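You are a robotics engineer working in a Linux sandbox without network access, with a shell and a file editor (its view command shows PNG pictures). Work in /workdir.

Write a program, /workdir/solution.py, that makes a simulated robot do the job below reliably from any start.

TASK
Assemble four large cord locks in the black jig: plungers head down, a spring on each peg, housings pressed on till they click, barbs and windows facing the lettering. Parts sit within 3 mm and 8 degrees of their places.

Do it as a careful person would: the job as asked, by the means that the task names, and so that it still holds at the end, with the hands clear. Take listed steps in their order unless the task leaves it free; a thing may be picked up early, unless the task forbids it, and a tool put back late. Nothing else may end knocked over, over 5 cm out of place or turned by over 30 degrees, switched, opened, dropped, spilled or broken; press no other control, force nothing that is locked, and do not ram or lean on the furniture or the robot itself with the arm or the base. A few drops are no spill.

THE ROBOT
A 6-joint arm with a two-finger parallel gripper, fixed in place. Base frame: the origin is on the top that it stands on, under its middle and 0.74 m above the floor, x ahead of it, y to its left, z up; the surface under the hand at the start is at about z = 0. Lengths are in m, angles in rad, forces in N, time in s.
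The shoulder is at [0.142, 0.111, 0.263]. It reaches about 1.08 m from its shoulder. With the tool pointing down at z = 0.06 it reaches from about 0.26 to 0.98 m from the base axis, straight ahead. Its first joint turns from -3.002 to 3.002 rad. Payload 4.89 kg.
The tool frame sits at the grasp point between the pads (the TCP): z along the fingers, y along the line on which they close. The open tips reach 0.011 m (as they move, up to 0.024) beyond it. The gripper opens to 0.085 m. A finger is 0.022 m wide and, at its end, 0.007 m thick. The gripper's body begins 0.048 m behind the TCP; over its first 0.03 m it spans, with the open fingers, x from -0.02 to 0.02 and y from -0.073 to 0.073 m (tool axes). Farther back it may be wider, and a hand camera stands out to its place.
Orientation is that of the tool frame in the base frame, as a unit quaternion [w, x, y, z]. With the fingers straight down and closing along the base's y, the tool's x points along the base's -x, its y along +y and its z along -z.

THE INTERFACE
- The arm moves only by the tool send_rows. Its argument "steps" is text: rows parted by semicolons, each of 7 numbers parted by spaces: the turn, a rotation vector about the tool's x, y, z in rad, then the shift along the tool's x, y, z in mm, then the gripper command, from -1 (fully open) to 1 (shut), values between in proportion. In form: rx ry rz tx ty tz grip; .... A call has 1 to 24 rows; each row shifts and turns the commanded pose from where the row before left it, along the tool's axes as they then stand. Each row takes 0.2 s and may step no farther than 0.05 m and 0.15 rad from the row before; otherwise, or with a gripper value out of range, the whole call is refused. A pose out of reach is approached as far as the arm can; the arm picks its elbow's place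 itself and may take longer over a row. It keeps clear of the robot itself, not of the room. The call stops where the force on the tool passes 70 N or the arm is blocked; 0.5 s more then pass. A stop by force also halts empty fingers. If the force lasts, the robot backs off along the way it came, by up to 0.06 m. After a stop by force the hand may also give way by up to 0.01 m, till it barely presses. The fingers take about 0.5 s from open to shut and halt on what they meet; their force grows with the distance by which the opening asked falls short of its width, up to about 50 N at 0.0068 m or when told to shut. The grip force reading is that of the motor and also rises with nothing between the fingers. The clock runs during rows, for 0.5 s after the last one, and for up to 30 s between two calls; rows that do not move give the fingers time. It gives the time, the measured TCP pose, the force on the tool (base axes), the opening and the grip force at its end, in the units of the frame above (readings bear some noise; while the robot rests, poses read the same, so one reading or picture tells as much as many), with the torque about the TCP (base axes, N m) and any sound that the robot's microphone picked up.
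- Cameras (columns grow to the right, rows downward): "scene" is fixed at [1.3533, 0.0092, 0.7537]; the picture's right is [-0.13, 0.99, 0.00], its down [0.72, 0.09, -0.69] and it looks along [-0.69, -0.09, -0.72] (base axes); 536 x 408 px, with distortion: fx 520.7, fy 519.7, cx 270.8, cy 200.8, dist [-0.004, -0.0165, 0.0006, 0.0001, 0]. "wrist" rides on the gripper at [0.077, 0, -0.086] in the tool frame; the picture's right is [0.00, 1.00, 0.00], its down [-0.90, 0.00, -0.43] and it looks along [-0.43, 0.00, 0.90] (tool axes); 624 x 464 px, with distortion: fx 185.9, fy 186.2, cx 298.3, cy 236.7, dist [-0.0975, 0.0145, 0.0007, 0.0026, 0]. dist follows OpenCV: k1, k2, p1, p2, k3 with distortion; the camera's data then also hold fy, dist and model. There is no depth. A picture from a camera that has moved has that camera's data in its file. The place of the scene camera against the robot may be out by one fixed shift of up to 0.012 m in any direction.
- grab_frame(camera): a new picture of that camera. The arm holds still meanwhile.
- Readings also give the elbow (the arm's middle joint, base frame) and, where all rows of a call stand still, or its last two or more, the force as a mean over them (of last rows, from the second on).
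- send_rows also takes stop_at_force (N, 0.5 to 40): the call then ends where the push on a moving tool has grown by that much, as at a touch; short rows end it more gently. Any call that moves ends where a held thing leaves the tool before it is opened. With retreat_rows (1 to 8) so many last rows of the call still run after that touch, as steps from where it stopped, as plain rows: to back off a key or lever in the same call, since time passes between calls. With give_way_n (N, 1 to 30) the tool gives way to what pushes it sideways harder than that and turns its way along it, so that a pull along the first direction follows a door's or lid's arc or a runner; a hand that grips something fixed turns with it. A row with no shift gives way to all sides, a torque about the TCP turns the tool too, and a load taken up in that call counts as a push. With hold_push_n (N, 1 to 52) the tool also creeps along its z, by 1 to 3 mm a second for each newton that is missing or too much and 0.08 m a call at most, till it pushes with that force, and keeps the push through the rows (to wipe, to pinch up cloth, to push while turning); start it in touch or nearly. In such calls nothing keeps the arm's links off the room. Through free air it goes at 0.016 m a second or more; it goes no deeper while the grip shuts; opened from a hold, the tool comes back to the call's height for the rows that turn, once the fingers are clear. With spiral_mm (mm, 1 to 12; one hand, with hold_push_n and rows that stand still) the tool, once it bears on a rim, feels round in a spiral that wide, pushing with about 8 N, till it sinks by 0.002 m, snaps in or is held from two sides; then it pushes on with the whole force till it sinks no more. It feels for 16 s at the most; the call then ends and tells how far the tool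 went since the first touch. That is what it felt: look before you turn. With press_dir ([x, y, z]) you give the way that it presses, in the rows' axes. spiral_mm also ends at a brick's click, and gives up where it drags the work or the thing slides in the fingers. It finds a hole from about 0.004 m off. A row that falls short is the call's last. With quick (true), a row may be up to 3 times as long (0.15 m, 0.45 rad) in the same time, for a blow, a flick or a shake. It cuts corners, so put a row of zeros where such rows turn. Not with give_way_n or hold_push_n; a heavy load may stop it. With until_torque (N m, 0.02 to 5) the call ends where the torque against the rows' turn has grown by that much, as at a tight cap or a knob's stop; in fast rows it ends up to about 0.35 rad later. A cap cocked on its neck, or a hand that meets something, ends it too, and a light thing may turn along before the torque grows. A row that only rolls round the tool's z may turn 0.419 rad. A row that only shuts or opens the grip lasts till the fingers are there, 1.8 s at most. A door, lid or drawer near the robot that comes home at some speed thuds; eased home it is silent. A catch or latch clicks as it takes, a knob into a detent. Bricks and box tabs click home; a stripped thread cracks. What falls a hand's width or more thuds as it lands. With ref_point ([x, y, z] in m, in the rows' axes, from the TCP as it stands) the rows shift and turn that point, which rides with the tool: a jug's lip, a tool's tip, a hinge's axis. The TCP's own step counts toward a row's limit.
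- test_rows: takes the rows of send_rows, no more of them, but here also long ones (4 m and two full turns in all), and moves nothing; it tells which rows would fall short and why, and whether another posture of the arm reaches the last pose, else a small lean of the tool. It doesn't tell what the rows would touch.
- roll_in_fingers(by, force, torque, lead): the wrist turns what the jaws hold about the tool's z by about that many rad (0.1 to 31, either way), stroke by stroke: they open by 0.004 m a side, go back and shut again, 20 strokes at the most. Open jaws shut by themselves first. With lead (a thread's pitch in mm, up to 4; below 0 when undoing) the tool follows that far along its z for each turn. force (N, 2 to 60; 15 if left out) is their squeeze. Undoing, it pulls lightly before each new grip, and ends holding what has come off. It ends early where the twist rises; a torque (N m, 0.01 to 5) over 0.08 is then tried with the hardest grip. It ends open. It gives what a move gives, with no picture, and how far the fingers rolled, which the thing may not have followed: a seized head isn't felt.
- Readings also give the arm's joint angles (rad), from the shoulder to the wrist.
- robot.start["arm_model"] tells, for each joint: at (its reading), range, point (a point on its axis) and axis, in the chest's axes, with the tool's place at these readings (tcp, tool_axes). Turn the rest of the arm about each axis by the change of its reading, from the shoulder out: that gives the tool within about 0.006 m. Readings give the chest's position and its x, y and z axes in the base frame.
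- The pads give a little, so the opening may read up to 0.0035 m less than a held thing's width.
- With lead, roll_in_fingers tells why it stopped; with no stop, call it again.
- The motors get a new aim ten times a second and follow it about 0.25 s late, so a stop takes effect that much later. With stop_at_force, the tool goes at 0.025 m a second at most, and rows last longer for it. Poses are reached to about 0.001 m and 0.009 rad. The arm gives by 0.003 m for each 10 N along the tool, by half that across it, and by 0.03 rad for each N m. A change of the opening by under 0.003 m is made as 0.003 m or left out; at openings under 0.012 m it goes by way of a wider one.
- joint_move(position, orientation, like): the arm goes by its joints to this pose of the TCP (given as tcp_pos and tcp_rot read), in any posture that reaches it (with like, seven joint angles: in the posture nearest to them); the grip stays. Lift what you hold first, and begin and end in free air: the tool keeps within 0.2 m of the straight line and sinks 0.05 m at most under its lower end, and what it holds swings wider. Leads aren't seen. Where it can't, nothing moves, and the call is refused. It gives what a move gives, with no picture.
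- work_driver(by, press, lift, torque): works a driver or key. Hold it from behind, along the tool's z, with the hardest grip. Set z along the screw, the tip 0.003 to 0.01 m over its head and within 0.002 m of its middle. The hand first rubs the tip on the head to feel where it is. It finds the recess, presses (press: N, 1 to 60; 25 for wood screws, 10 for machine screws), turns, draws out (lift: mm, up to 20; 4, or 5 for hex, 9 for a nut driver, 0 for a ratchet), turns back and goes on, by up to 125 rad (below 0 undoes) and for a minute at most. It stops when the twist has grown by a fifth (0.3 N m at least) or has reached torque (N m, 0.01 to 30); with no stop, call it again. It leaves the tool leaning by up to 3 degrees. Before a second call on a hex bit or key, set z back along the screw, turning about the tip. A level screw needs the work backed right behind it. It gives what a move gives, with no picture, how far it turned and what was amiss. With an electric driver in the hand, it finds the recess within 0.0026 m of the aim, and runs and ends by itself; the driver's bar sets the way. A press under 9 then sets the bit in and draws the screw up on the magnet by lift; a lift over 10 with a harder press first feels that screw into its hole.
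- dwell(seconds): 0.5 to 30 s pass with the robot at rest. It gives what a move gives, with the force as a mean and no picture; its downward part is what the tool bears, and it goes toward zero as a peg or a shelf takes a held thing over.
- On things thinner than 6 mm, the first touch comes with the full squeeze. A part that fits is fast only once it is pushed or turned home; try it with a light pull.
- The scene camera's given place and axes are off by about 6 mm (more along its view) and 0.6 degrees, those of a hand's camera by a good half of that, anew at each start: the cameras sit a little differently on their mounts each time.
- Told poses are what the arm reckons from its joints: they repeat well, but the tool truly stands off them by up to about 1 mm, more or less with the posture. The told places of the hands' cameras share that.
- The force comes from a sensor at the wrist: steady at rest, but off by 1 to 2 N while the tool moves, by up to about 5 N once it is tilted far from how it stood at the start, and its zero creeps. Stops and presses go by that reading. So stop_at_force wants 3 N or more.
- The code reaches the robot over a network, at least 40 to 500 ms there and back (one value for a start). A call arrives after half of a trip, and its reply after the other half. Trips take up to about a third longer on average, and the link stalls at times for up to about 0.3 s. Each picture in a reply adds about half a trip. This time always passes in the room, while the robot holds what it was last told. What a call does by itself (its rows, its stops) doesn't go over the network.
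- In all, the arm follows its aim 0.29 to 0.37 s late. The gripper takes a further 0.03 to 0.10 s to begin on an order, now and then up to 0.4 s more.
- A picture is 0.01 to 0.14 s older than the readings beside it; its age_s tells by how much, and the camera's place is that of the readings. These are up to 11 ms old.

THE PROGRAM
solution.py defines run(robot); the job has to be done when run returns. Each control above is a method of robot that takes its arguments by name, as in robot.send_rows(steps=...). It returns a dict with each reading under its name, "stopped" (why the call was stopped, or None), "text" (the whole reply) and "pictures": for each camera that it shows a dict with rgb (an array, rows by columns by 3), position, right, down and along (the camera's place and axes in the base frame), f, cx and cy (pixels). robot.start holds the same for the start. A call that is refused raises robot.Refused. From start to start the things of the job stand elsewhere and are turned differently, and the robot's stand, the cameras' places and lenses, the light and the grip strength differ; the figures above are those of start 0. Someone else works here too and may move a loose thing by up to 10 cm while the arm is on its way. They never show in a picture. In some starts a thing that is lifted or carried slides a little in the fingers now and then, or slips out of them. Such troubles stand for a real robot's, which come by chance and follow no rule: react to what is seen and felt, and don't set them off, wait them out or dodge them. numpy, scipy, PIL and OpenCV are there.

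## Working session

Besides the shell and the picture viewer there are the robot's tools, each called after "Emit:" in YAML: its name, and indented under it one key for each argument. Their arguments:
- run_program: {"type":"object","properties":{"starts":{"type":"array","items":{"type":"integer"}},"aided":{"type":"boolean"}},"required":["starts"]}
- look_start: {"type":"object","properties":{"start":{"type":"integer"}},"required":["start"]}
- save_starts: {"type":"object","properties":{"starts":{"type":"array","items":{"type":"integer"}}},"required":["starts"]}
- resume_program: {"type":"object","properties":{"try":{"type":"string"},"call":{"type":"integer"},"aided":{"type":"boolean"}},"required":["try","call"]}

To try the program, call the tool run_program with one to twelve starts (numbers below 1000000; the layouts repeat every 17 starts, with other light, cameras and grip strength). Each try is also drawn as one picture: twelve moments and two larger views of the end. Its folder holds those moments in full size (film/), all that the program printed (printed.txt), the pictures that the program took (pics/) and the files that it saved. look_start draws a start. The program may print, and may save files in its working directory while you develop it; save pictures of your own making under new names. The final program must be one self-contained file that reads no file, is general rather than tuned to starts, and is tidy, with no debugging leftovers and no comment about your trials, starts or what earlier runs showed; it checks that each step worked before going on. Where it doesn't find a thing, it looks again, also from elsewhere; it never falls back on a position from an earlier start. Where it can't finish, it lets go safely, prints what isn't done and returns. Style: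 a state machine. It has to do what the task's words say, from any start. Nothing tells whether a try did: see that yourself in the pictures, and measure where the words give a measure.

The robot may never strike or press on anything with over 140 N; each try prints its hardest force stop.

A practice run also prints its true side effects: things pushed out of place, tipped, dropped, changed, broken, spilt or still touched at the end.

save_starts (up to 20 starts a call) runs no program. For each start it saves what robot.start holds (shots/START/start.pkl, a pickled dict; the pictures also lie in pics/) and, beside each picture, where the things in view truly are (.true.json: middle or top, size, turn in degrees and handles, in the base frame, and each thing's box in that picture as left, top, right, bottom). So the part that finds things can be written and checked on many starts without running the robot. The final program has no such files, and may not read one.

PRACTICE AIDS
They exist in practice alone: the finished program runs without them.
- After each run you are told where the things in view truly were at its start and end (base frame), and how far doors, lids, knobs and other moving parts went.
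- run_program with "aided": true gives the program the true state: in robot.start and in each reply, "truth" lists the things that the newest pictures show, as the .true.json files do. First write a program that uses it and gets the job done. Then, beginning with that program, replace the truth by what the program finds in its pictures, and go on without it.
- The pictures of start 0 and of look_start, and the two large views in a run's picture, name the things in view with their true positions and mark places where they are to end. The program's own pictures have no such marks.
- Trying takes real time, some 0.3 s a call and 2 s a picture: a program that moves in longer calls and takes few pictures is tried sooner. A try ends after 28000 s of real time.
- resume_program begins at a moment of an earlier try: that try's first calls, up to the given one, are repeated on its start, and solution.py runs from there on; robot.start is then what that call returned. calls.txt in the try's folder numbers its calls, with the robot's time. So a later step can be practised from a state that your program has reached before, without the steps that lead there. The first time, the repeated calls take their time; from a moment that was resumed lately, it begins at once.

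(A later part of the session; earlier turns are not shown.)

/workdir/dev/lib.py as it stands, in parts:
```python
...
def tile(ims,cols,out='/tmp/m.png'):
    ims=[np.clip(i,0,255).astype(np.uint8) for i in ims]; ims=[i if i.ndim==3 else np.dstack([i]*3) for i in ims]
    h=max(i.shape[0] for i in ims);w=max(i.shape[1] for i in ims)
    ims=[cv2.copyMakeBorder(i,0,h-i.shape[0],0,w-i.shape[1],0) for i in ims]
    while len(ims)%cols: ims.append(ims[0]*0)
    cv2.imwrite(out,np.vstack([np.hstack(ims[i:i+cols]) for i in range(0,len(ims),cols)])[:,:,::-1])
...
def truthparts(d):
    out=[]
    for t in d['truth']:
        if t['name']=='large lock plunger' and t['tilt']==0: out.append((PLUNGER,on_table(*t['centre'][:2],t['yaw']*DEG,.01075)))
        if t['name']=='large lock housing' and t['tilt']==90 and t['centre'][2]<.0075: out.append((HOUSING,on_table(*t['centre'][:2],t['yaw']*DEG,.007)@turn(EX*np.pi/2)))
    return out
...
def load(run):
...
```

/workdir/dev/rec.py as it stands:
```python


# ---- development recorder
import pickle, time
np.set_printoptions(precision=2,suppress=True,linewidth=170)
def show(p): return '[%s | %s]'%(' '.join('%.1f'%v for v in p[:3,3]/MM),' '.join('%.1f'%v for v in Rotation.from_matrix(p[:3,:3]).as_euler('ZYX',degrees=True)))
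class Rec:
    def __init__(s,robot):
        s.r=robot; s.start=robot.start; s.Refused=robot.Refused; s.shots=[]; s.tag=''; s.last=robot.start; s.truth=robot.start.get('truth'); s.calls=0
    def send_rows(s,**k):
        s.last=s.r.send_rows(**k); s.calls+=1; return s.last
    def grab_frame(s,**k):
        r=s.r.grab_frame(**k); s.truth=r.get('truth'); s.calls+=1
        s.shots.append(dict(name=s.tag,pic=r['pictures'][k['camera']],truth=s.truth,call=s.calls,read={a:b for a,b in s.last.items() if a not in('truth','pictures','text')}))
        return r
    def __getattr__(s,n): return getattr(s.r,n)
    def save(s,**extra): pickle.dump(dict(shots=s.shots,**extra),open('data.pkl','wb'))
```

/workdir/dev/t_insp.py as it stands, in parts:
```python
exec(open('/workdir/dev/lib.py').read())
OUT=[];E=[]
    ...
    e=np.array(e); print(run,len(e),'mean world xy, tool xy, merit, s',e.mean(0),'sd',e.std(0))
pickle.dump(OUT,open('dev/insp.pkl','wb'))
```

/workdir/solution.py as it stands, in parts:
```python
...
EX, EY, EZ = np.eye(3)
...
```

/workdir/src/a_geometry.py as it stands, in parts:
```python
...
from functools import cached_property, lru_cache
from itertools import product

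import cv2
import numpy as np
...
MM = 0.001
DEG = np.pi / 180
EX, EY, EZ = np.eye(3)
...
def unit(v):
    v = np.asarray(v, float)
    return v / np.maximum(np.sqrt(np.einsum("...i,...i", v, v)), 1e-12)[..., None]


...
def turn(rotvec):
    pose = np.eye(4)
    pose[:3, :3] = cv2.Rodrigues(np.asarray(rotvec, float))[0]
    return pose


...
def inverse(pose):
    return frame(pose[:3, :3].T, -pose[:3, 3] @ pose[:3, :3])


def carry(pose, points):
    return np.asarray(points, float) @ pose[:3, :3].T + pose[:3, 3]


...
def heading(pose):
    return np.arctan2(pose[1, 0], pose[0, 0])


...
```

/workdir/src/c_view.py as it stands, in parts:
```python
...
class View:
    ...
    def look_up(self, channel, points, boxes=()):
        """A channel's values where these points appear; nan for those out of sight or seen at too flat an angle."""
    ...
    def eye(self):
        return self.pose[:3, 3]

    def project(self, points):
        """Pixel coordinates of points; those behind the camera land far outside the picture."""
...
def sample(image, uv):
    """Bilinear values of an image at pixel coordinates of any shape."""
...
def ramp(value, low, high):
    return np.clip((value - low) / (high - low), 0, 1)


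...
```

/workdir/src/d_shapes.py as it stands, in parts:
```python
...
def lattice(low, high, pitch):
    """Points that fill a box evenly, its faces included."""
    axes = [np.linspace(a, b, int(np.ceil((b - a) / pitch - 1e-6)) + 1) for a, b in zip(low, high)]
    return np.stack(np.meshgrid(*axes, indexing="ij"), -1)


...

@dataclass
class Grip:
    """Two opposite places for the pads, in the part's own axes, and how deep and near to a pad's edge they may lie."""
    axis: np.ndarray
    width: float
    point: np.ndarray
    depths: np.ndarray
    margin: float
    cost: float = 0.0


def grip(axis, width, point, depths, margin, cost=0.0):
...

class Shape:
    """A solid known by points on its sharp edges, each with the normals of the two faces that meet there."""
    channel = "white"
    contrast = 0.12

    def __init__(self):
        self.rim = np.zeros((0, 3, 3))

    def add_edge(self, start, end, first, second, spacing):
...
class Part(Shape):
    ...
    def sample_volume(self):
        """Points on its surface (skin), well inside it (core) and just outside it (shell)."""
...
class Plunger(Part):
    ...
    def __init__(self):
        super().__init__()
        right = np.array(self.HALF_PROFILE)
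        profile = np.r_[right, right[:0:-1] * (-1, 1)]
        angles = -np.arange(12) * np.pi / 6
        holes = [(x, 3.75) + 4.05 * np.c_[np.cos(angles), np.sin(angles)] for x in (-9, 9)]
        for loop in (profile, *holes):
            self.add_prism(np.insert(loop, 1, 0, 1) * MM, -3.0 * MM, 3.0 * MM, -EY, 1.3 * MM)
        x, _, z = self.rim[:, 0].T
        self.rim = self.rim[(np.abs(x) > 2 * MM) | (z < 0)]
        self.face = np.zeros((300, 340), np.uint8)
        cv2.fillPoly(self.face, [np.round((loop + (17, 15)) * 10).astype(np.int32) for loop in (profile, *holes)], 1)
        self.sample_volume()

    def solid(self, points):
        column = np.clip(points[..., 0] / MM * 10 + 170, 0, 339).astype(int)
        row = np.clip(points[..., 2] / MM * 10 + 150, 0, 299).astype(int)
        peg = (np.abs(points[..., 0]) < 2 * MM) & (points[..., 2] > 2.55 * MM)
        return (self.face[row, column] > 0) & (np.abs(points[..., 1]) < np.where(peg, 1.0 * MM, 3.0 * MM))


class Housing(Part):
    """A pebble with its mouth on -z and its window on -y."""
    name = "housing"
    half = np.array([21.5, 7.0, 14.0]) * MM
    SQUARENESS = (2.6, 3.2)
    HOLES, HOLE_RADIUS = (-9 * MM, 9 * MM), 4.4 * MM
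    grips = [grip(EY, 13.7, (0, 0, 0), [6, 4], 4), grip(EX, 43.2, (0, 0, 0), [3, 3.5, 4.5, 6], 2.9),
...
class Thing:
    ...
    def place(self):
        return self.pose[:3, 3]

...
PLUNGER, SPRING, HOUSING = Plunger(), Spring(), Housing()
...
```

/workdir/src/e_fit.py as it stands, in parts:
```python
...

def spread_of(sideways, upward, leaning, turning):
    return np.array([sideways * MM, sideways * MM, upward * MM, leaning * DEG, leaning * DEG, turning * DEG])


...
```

View /tmp/m.png

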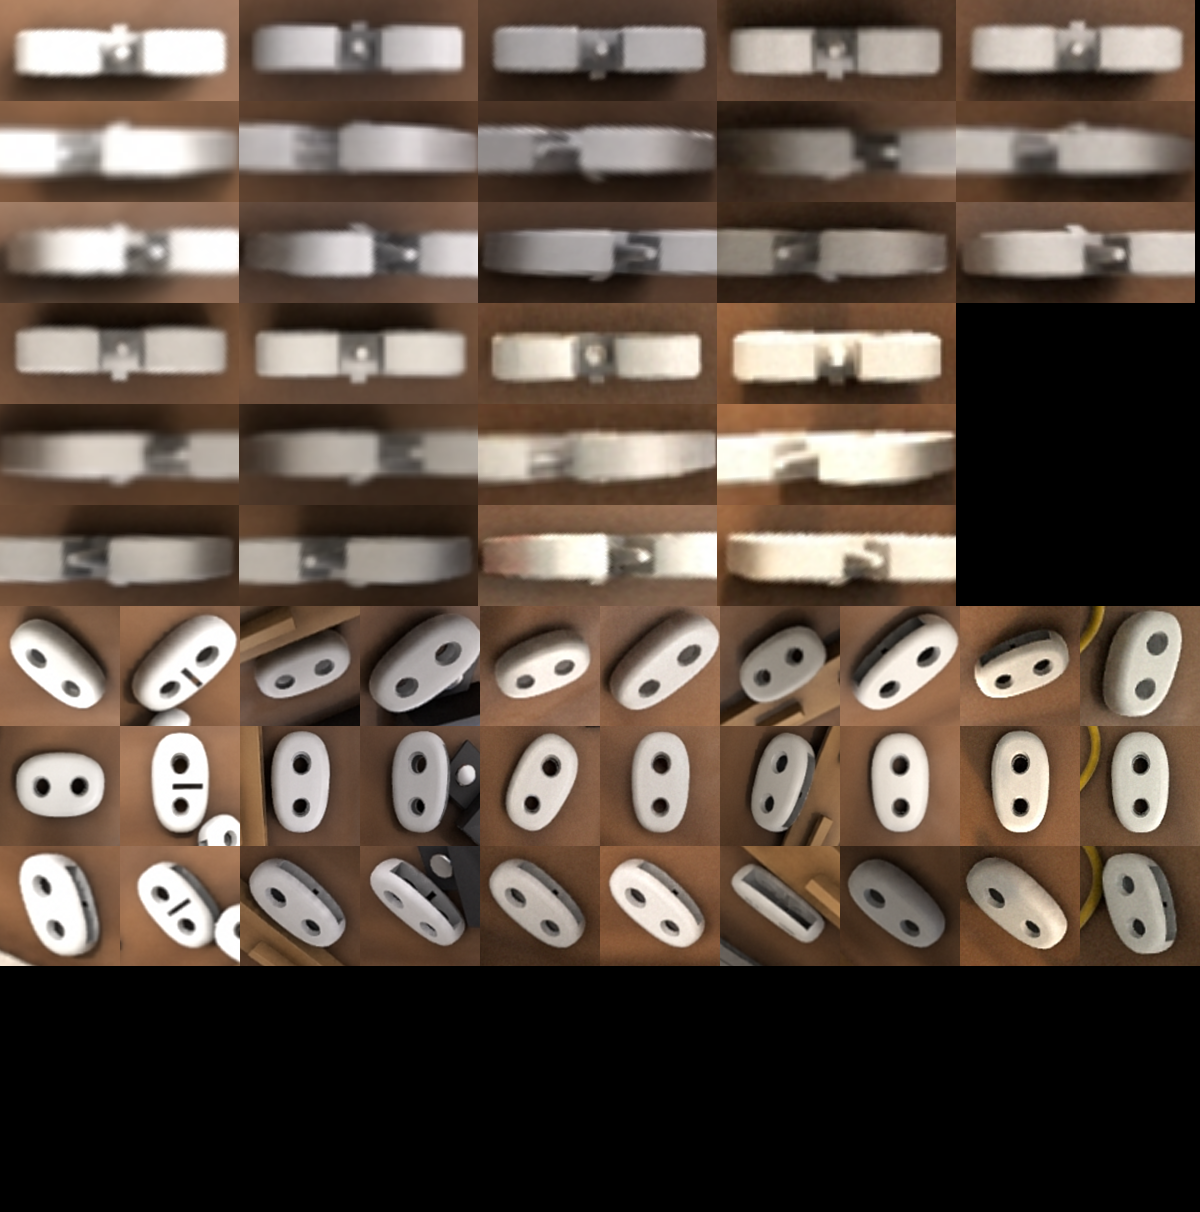

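```bash
cd /workdir; python - <<'E'
s=open('src/d_shapes.py').read()
a=s.index('@dataclass\nclass Mark');b=s.index('class Shape:')
s=s[:a]+'''@dataclass
class Mark:
    """A feature that tells a part's sides apart: it makes the bright points lighter than the dark ones."""
    bright: np.ndarray
    dark: np.ndarray
    shows_from: Callable
    plain: float
    clear: float


'''+s[b:]
s=s.replace('''        self.sample_volume()

    def solid(self, points):
        column =''','''        self.sample_volume()
        barb = lattice((-0.7, -4.1, 0), (0.7, -3.7, 0), 0.35).reshape(-1, 3) * MM
        self.marks = [Mark(barb, np.r_[barb - EX * 2.9 * MM, barb + EX * 2.9 * MM],
                           lambda to_eye: abs(to_eye[1]) < 0.07, plain=0.0, clear=0.25)]

    def solid(self, points):
        column =''')
s=s.replace('''        self.sample_volume()

    def on_face(''','''        self.sample_volume()
        z = np.linspace(-8.5, 1.5, 11) * MM
        window = Mark(np.r_[self.on_face(-3 * MM, z, -1), self.on_face(3 * MM, z, -1)], self.on_face(0.0, z, -1),
                      lambda to_eye: to_eye[1] < -0.5 and abs(to_eye[0]) < 0.5, plain=0.0, clear=0.5)
        x = np.r_[np.linspace(-12, -3, 7), np.linspace(3, 12, 7)] * MM
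        self.marks = [window] + [Mark(self.on_rim(x, side * 5 * MM), self.on_rim(x, side * 1.5 * MM),
                                      lambda to_eye, side=side: to_eye[2] < -0.4 and side * to_eye[1] > 0, plain=0.25, clear=0.7)
                                 for side in (1, -1)]

    def on_rim(self, x, y):
        p, q = self.SQUARENESS
        z = ((1 - abs(y / self.half[1]) ** q) ** (p / q) - np.abs(x / self.half[0]) ** p) ** (1 / p)
        return np.stack(np.broadcast_arrays(x, y, -z * self.half[2]), -1)

    def on_face(''')
open('src/d_shapes.py','w').write(s)
s=open('src/a_geometry.py').read()
s=s.replace("from itertools import product\n","from itertools import product\nfrom typing import Callable\n")
open('src/a_geometry.py','w').write(s)
s=open('src/e_fit.py').read()
s=s.replace('''def spread_of(''','''def mark_contrasts(mark, pose, views, boxes):
    """The mark's contrast in each view that shows its place."""
    contrasts = []
    for view in views:
        if mark.shows_from(unit(carry(inverse(pose), view.eye))):
            bright, dark = (view.look_up("light", carry(pose, points), boxes).mean() for points in (mark.bright, mark.dark))
            contrasts.append(np.log((bright + 0.02) / (dark + 0.02)))
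    return [contrast for contrast in contrasts if np.isfinite(contrast)]


def read_marks(part, views, boxes):
    """Flips a part's pose the way that its marks tell. Gives the lead of that way over the next best."""
    votes = []
    for flip in part.shape.flips:
        votes.append(sum(2 * ramp(contrast, mark.plain, mark.clear) - 1 for mark in part.shape.marks
                         for contrast in mark_contrasts(mark, part.pose @ flip, views, boxes)))
    part.pose = part.pose @ part.shape.flips[int(np.argmax(votes))]
    return np.diff(np.sort(votes))[-1]


def spread_of(''')
open('src/e_fit.py','w').write(s)
E
cat > /tmp/a.py <<'E'
exec(open('/workdir/dev/lib.py').read())
OUT=pickle.load(open('dev/insp.pkl','rb')); D={}; L=[]
for run,i,name,pose in OUT:
    if run not in D: D={run:load(run)}
    XX=[x for x in D[run]['shots'] if x['name']=='part%d'%i]; X=[x['view'] for x in XX]
    if name=='plunger' and pose[2,2]>.9:
        t=min([t for x in XX for t in x['truth'] if t['name']=='large lock plunger'],key=lambda t:np.linalg.norm(pose[:3,3]-t['centre']))
        if np.cos(heading(pose)-t['yaw']*DEG)<0: pose=pose@PLUNGER.flips[1]
        L.append('P %s %s'%(run[9:],[np.array(mark_contrasts(PLUNGER.marks[0],pose@f,X,[])) for f in PLUNGER.flips]))
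    if name=='housing':
        th=Thing(HOUSING,pose); lead=read_marks(th,X,[])
        f=lambda ms,F:np.array([c for m in ms for c in mark_contrasts(m,th.pose@F,X,[])])
        L.append('H %s lead %.1f mouth %s other %s window %s other %s'%(run[9:],lead,f(HOUSING.marks[1:],np.eye(4)),f(HOUSING.marks[1:],HOUSING.flips[2]),f(HOUSING.marks[:1],np.eye(4)),f(HOUSING.marks[:1],HOUSING.flips[1])))
print('\n'.join(sorted(L)).replace('array',''))
E
python /tmp/a.py
```

```text
H 11 lead 0.0 mouth [0.98] other [0.73] window [] other [0. 0. 0.]
H 11 lead 1.4 mouth [1.34] other [0.38] window [] other [ 0.  0. -0.]
H 11 lead 1.7 mouth [1.37] other [0.32] window [] other [ 0. -0.  0.]
H 11 lead 2.0 mouth [0.94 1.19] other [] window [] other [0. 0.]
H 13 lead 0.6 mouth [0.54] other [0.4] window [] other [ 0.   -0.   -0.01]
H 13 lead 1.0 mouth [0.78] other [0.47] window [] other [-0.   -0.01  0.  ]
H 13 lead 2.0 mouth [1.29] other [0.12] window [] other [ 0.  0. -0.]
H 3 lead 0.4 mouth [0.96] other [0.62] window [] other [0. 0. 0.]
H 3 lead 0.8 mouth [0.97] other [0.64] window [1.26 2.01 1.48] other []
H 3 lead 1.5 mouth [1.21] other [0.37] window [] other [-0. -0.  0.]
H 3 lead 1.5 mouth [1.39 0.59] other [] window [] other [-0. -0.]
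H 6 lead 0.0 mouth [1.01] other [0.69] window [] other [ 0. -0. -0.]
H 6 lead 0.4 mouth [0.76] other [0.62] window [] other [-0.  0.  0.]
H 6 lead 0.5 mouth [0.91] other [0.6] window [] other [ 0.  0. -0.]
H 6 lead 0.9 mouth [0.9] other [0.5] window [] other [ 0.01 -0.    0.  ]
H 7 lead 0.0 mouth [0.73] other [0.75] window [] other [ 0.  0. -0.]
H 7 lead 0.0 mouth [0.95] other [0.7] window [] other [ 0.01 -0.01 -0.  ]
H 7 lead 0.1 mouth [0.72] other [0.67] window [] other [0.   0.01 0.01]
H 7 lead 0.2 mouth [1.05] other [0.66] window [] other [-0. -0. -0.]
P 11 [([0.78, 0.68, 0.21], dtype=float32), ([-0.17,  0.12, -0.04], dtype=float32)]
P 11 [([0.96, 0.45, 0.35], dtype=float32), ([-0.12,  0.07, -0.01], dtype=float32)]
P 13 [([0.06, 0.18, 0.62], dtype=float32), ([-0.1 , -0.06,  0.12], dtype=float32)]
P 13 [([0.38, 0.16, 0.63], dtype=float32), ([0.03, 0.15, 0.03], dtype=float32)]
P 3 [([0.58, 0.47, 0.38], dtype=float32), ([-0.09,  0.16,  0.16], dtype=float32)]
P 6 [([0.72, 0.28, 0.71], dtype=float32), ([-0.01,  0.08,  0.2 ], dtype=float32)]
P 6 [([1.62, 0.79, 1.01], dtype=float32), ([-0.13,  0.23,  0.1 ], dtype=float32)]
P 7 [([0.7 , 0.49, 0.92], dtype=float32), ([0.04, 0.19, 0.24], dtype=float32)]
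P 7 [([0.91, 0.42, 0.34], dtype=float32), ([-0.07,  0.19,  0.24], dtype=float32)]
P 7 [([1.  , 0.88, 1.22], dtype=float32), ([-0.05,  0.36,  0.19], dtype=float32)]
```

```bash
cd /workdir; cat > /tmp/a.py <<'E'
exec(open('/workdir/dev/lib.py').read())
OUT=pickle.load(open('dev/insp.pkl','rb')); D={}; ims=[]
for run,i,name,pose in OUT:
    if name!='housing' or abs(pose[2,1])<.99: continue
    if run not in D: D={run:load(run)}
    X=[x['view'] for x in D[run]['shots'] if x['name']=='part%d'%i]
    if pose[2,1]<0: pose=pose@HOUSING.flips[1]
    col=[]
    for F in (np.eye(4),turn(EY*np.pi)):
        P=pose@F; v=min(X,key=lambda v:unit(carry(inverse(P),v.eye))[2]); e=unit(carry(inverse(P),v.eye))
        x=np.r_[np.linspace(-12,-3,7),np.linspace(3,12,7)]*MM
        pr=np.array([v.look_up('light',carry(P,HOUSING.on_rim(x,y*MM))).mean() for y in (6,5.25,4.5,4,3.5,3,2.5,2,1,0,-1)])
        if run[9:] in('7','13','6'): print(run[9:],i,e,pr/pr[0])
        G=np.array([HOUSING.on_rim(np.linspace(-19,19,114)*MM,y*MM) for y in np.linspace(6,-4,40)])
        col.append(sample(v.rgb,v.project(carry(P,np.nan_to_num(G)))))
    ims.append(cv2.resize(np.vstack(col),None,fx=2,fy=2))
tile(ims,6)
E
python /tmp/a.py 2>&1 | grep -v -i warn | head -24
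```

```text
  z = ((1 - abs(y / self.half[1]) ** q) ** (p / q) - np.abs(x / self.half[0]) ** p) ** (1 / p)
6 0 [ 0.01  0.74 -0.67] [1.   1.02 0.97 0.93 0.77 0.56 0.47 0.48 0.51 0.55 0.57]
6 0 [-0.02  0.72 -0.69] [1.   0.71 0.51 0.41 0.35 0.3  0.27 0.24 0.21 0.19 0.2 ]
6 2 [-0.03  0.72 -0.69] [1.   0.74 0.56 0.47 0.43 0.4  0.39 0.37 0.34 0.32 0.29]
6 2 [-0.    0.75 -0.67] [1.   1.07 1.05 1.01 0.81 0.56 0.47 0.47 0.51 0.55 0.58]
6 3 [-0.14  0.81 -0.57] [1.   0.91 0.79 0.71 0.65 0.61 0.57 0.54 0.51 0.49 0.47]
6 3 [-0.01  0.75 -0.67] [1.   0.91 0.82 0.77 0.58 0.37 0.32 0.33 0.36 0.39 0.4 ]
7 0 [ 0.    0.74 -0.67] [1.   1.   0.95 0.9  0.71 0.51 0.45 0.46 0.48 0.52 0.54]
7 0 [-0.01  0.73 -0.68] [1.   0.7  0.54 0.44 0.39 0.37 0.35 0.34 0.31 0.3  0.29]
7 1 [-0.    0.74 -0.67] [1.   0.99 0.96 0.9  0.68 0.49 0.44 0.45 0.48 0.52 0.55]
7 1 [-0.01  0.73 -0.68] [1.   0.78 0.63 0.53 0.45 0.4  0.37 0.35 0.32 0.3  0.28]
7 2 [ 0.    0.74 -0.67] [1.   1.06 1.03 1.01 0.88 0.67 0.54 0.52 0.55 0.59 0.62]
7 2 [-0.01  0.73 -0.68] [1.   0.69 0.49 0.37 0.29 0.25 0.23 0.21 0.22 0.31 0.38]
7 3 [-0.   0.8 -0.6] [1.   0.87 0.74 0.65 0.58 0.53 0.48 0.44 0.38 0.33 0.3 ]
7 3 [-0.    0.73 -0.68] [1.   0.94 0.88 0.82 0.63 0.41 0.32 0.33 0.36 0.41 0.43]
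13 0 [ 0.04  0.72 -0.69] [1.   1.06 1.04 1.02 1.   0.99 0.96 0.95 0.91 0.87 0.83]
13 0 [-0.01  0.74 -0.67] [1.   0.75 0.63 0.6  0.52 0.34 0.21 0.18 0.19 0.21 0.22]
13 2 [ 0.    0.78 -0.63] [1.   1.08 1.09 1.08 0.96 0.67 0.49 0.48 0.51 0.52 0.54]
13 2 [-0.01  0.81 -0.59] [1.   0.75 0.59 0.53 0.49 0.47 0.46 0.44 0.42 0.4  0.39]
13 3 [ 0.04  0.72 -0.7 ] [1.   1.01 0.98 0.97 0.84 0.63 0.57 0.58 0.58 0.58 0.59]
13 3 [-0.01  0.74 -0.67] [1.   0.79 0.69 0.65 0.61 0.58 0.55 0.53 0.48 0.43 0.39]
```

```bash
cd /workdir; python - <<'E'
s=open('src/d_shapes.py').read()
s=s.replace('''    plain: float
    clear: float
''','''    threshold: float
    scale: float
''')
s=s.replace("plain=0.0, clear=0.25)]","threshold=0.15, scale=0.4)]")
a=s.index('        window = Mark(');b=s.index('    def on_rim')
s=s[:a]+'''        window = Mark(np.r_[self.on_face(-3 * MM, z, -1), self.on_face(3 * MM, z, -1)], self.on_face(0.0, z, -1),
                      lambda to_eye: to_eye[1] < -0.45 and abs(to_eye[0]) < 0.5, threshold=0.25, scale=0.3)
        mouth = Mark(self.on_rim(5.2, -5.2), self.on_rim(1, -1), lambda to_eye: to_eye[2] < -0.88, threshold=0.2, scale=0.4)
        lips = [Mark(self.on_rim(4.4 * side), self.on_rim(6 * side, 2.3 * side),
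                     lambda to_eye, side=side: -0.88 < to_eye[2] < -0.4 and side * to_eye[1] > 0, threshold=0.08, scale=0.2)
                for side in (1, -1)]
        self.marks = [window, mouth, *lips]

'''+s[b:]
a=s.index('    def on_rim');b=s.index('    def on_face')
s=s[:a]+'''    def on_rim(self, *levels):
        """Points along the side with the mouth, so many millimetres off the middle plane."""
        p, q = self.SQUARENESS
        x, y = np.array(list(product([-11, -9, -7, -5, -3, 3, 5, 7, 9, 11], levels))).T * MM
        z = ((1 - np.abs(y / self.half[1]) ** q) ** (p / q) - np.abs(x / self.half[0]) ** p) ** (1 / p)
        return np.c_[x, y, -z * self.half[2]]

'''+s[b:]
open('src/d_shapes.py','w').write(s)
s=open('src/e_fit.py').read()
s=s.replace('''            bright, dark = (view.look_up("light", carry(pose, points), boxes).mean() for points in (mark.bright, mark.dark))
            contrasts.append(np.log((bright + 0.02) / (dark + 0.02)))
''','''            bright, dark = (view.look_up("light", carry(pose, points), boxes) for points in (mark.bright, mark.dark))
            contrasts.append(np.log(bright + 0.05).mean() - np.log(dark + 0.05).mean())
''')
s=s.replace("sum(2 * ramp(contrast, mark.plain, mark.clear) - 1 for mark","sum(np.clip((contrast - mark.threshold) / mark.scale, -1, 2) for mark")
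open('src/e_fit.py','w').write(s)
E
cat > dev/t_marks.py <<'E'
exec(open('/workdir/dev/lib.py').read())
OUT=pickle.load(open('dev/insp.pkl','rb')); D={}; L=[]
for run,i,name,pose in OUT:
    if run not in D: D={run:load(run)}
    XX=[x for x in D[run]['shots'] if x['name']=='part%d'%i]; X=[x['view'] for x in XX]
    if name=='plunger' and pose[2,2]>.9:
        t=min([t for x in XX for t in x['truth'] if t['name']=='large lock plunger'],key=lambda t:np.linalg.norm(pose[:3,3]-t['centre']))
        th=Thing(PLUNGER,pose); l1=read_marks(th,X[:3],[]); ok1=np.cos(heading(th.pose)-t['yaw']*DEG)>0; l2=read_marks(th,X,[])
        L.append('P %s %s %.1f %s %.1f'%(run[9:],ok1,l1,np.cos(heading(th.pose)-t['yaw']*DEG)>0,l2))
    if name=='housing':
        th=Thing(HOUSING,pose); lead=read_marks(th,X,[])
        f=lambda ms,F:np.array([c for m in ms for c in mark_contrasts(m,th.pose@F,X,[])])
        L.append('H %s lead %.1f %s %s'%(run[9:],lead,f(HOUSING.marks[1:],np.eye(4)),f(HOUSING.marks[1:],HOUSING.flips[2])))
print('; '.join(sorted(L)).replace('array',''))
E
python dev/t_marks.py
```

```text
H 11 lead 1.7 [0.46 0.49] []; H 11 lead 1.8 [0.39] [0.04]; H 11 lead 2.1 [0.39] [-0.03]; H 11 lead 2.2 [0.4] [-0.05]; H 13 lead 1.2 [0.3] [0.06]; H 13 lead 1.5 [0.23] [-0.07]; H 13 lead 2.5 [0.43] [-0.15]; H 3 lead 0.7 [0.2] [0.05]; H 3 lead 1.1 [0.46 0.16] []; H 3 lead 2.4 [0.44] [-0.05]; H 3 lead 3.0 [0.3] [0.01]; H 6 lead 1.5 [0.33] [0.03]; H 6 lead 1.9 [0.33] [-0.04]; H 6 lead 2.5 [0.41] [-0.13]; H 6 lead 2.5 [0.53] [-0.16]; H 7 lead 1.7 [0.33] [-0.01]; H 7 lead 1.7 [0.35] [0.]; H 7 lead 1.7 [0.4] [0.06]; H 7 lead 2.2 [0.33] [-0.13]; P 11 True 2.2 True 4.3; P 11 True 2.6 True 4.6; P 13 True 0.8 True 3.5; P 13 True 0.9 True 2.5; P 3 True 1.6 True 2.8; P 6 True 1.8 True 3.7; P 6 True 2.6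 True 6.0; P 7 True 1.6 True 3.7; P 7 True 2.3 True 3.2; P 7 True 2.5 True 5.5
```

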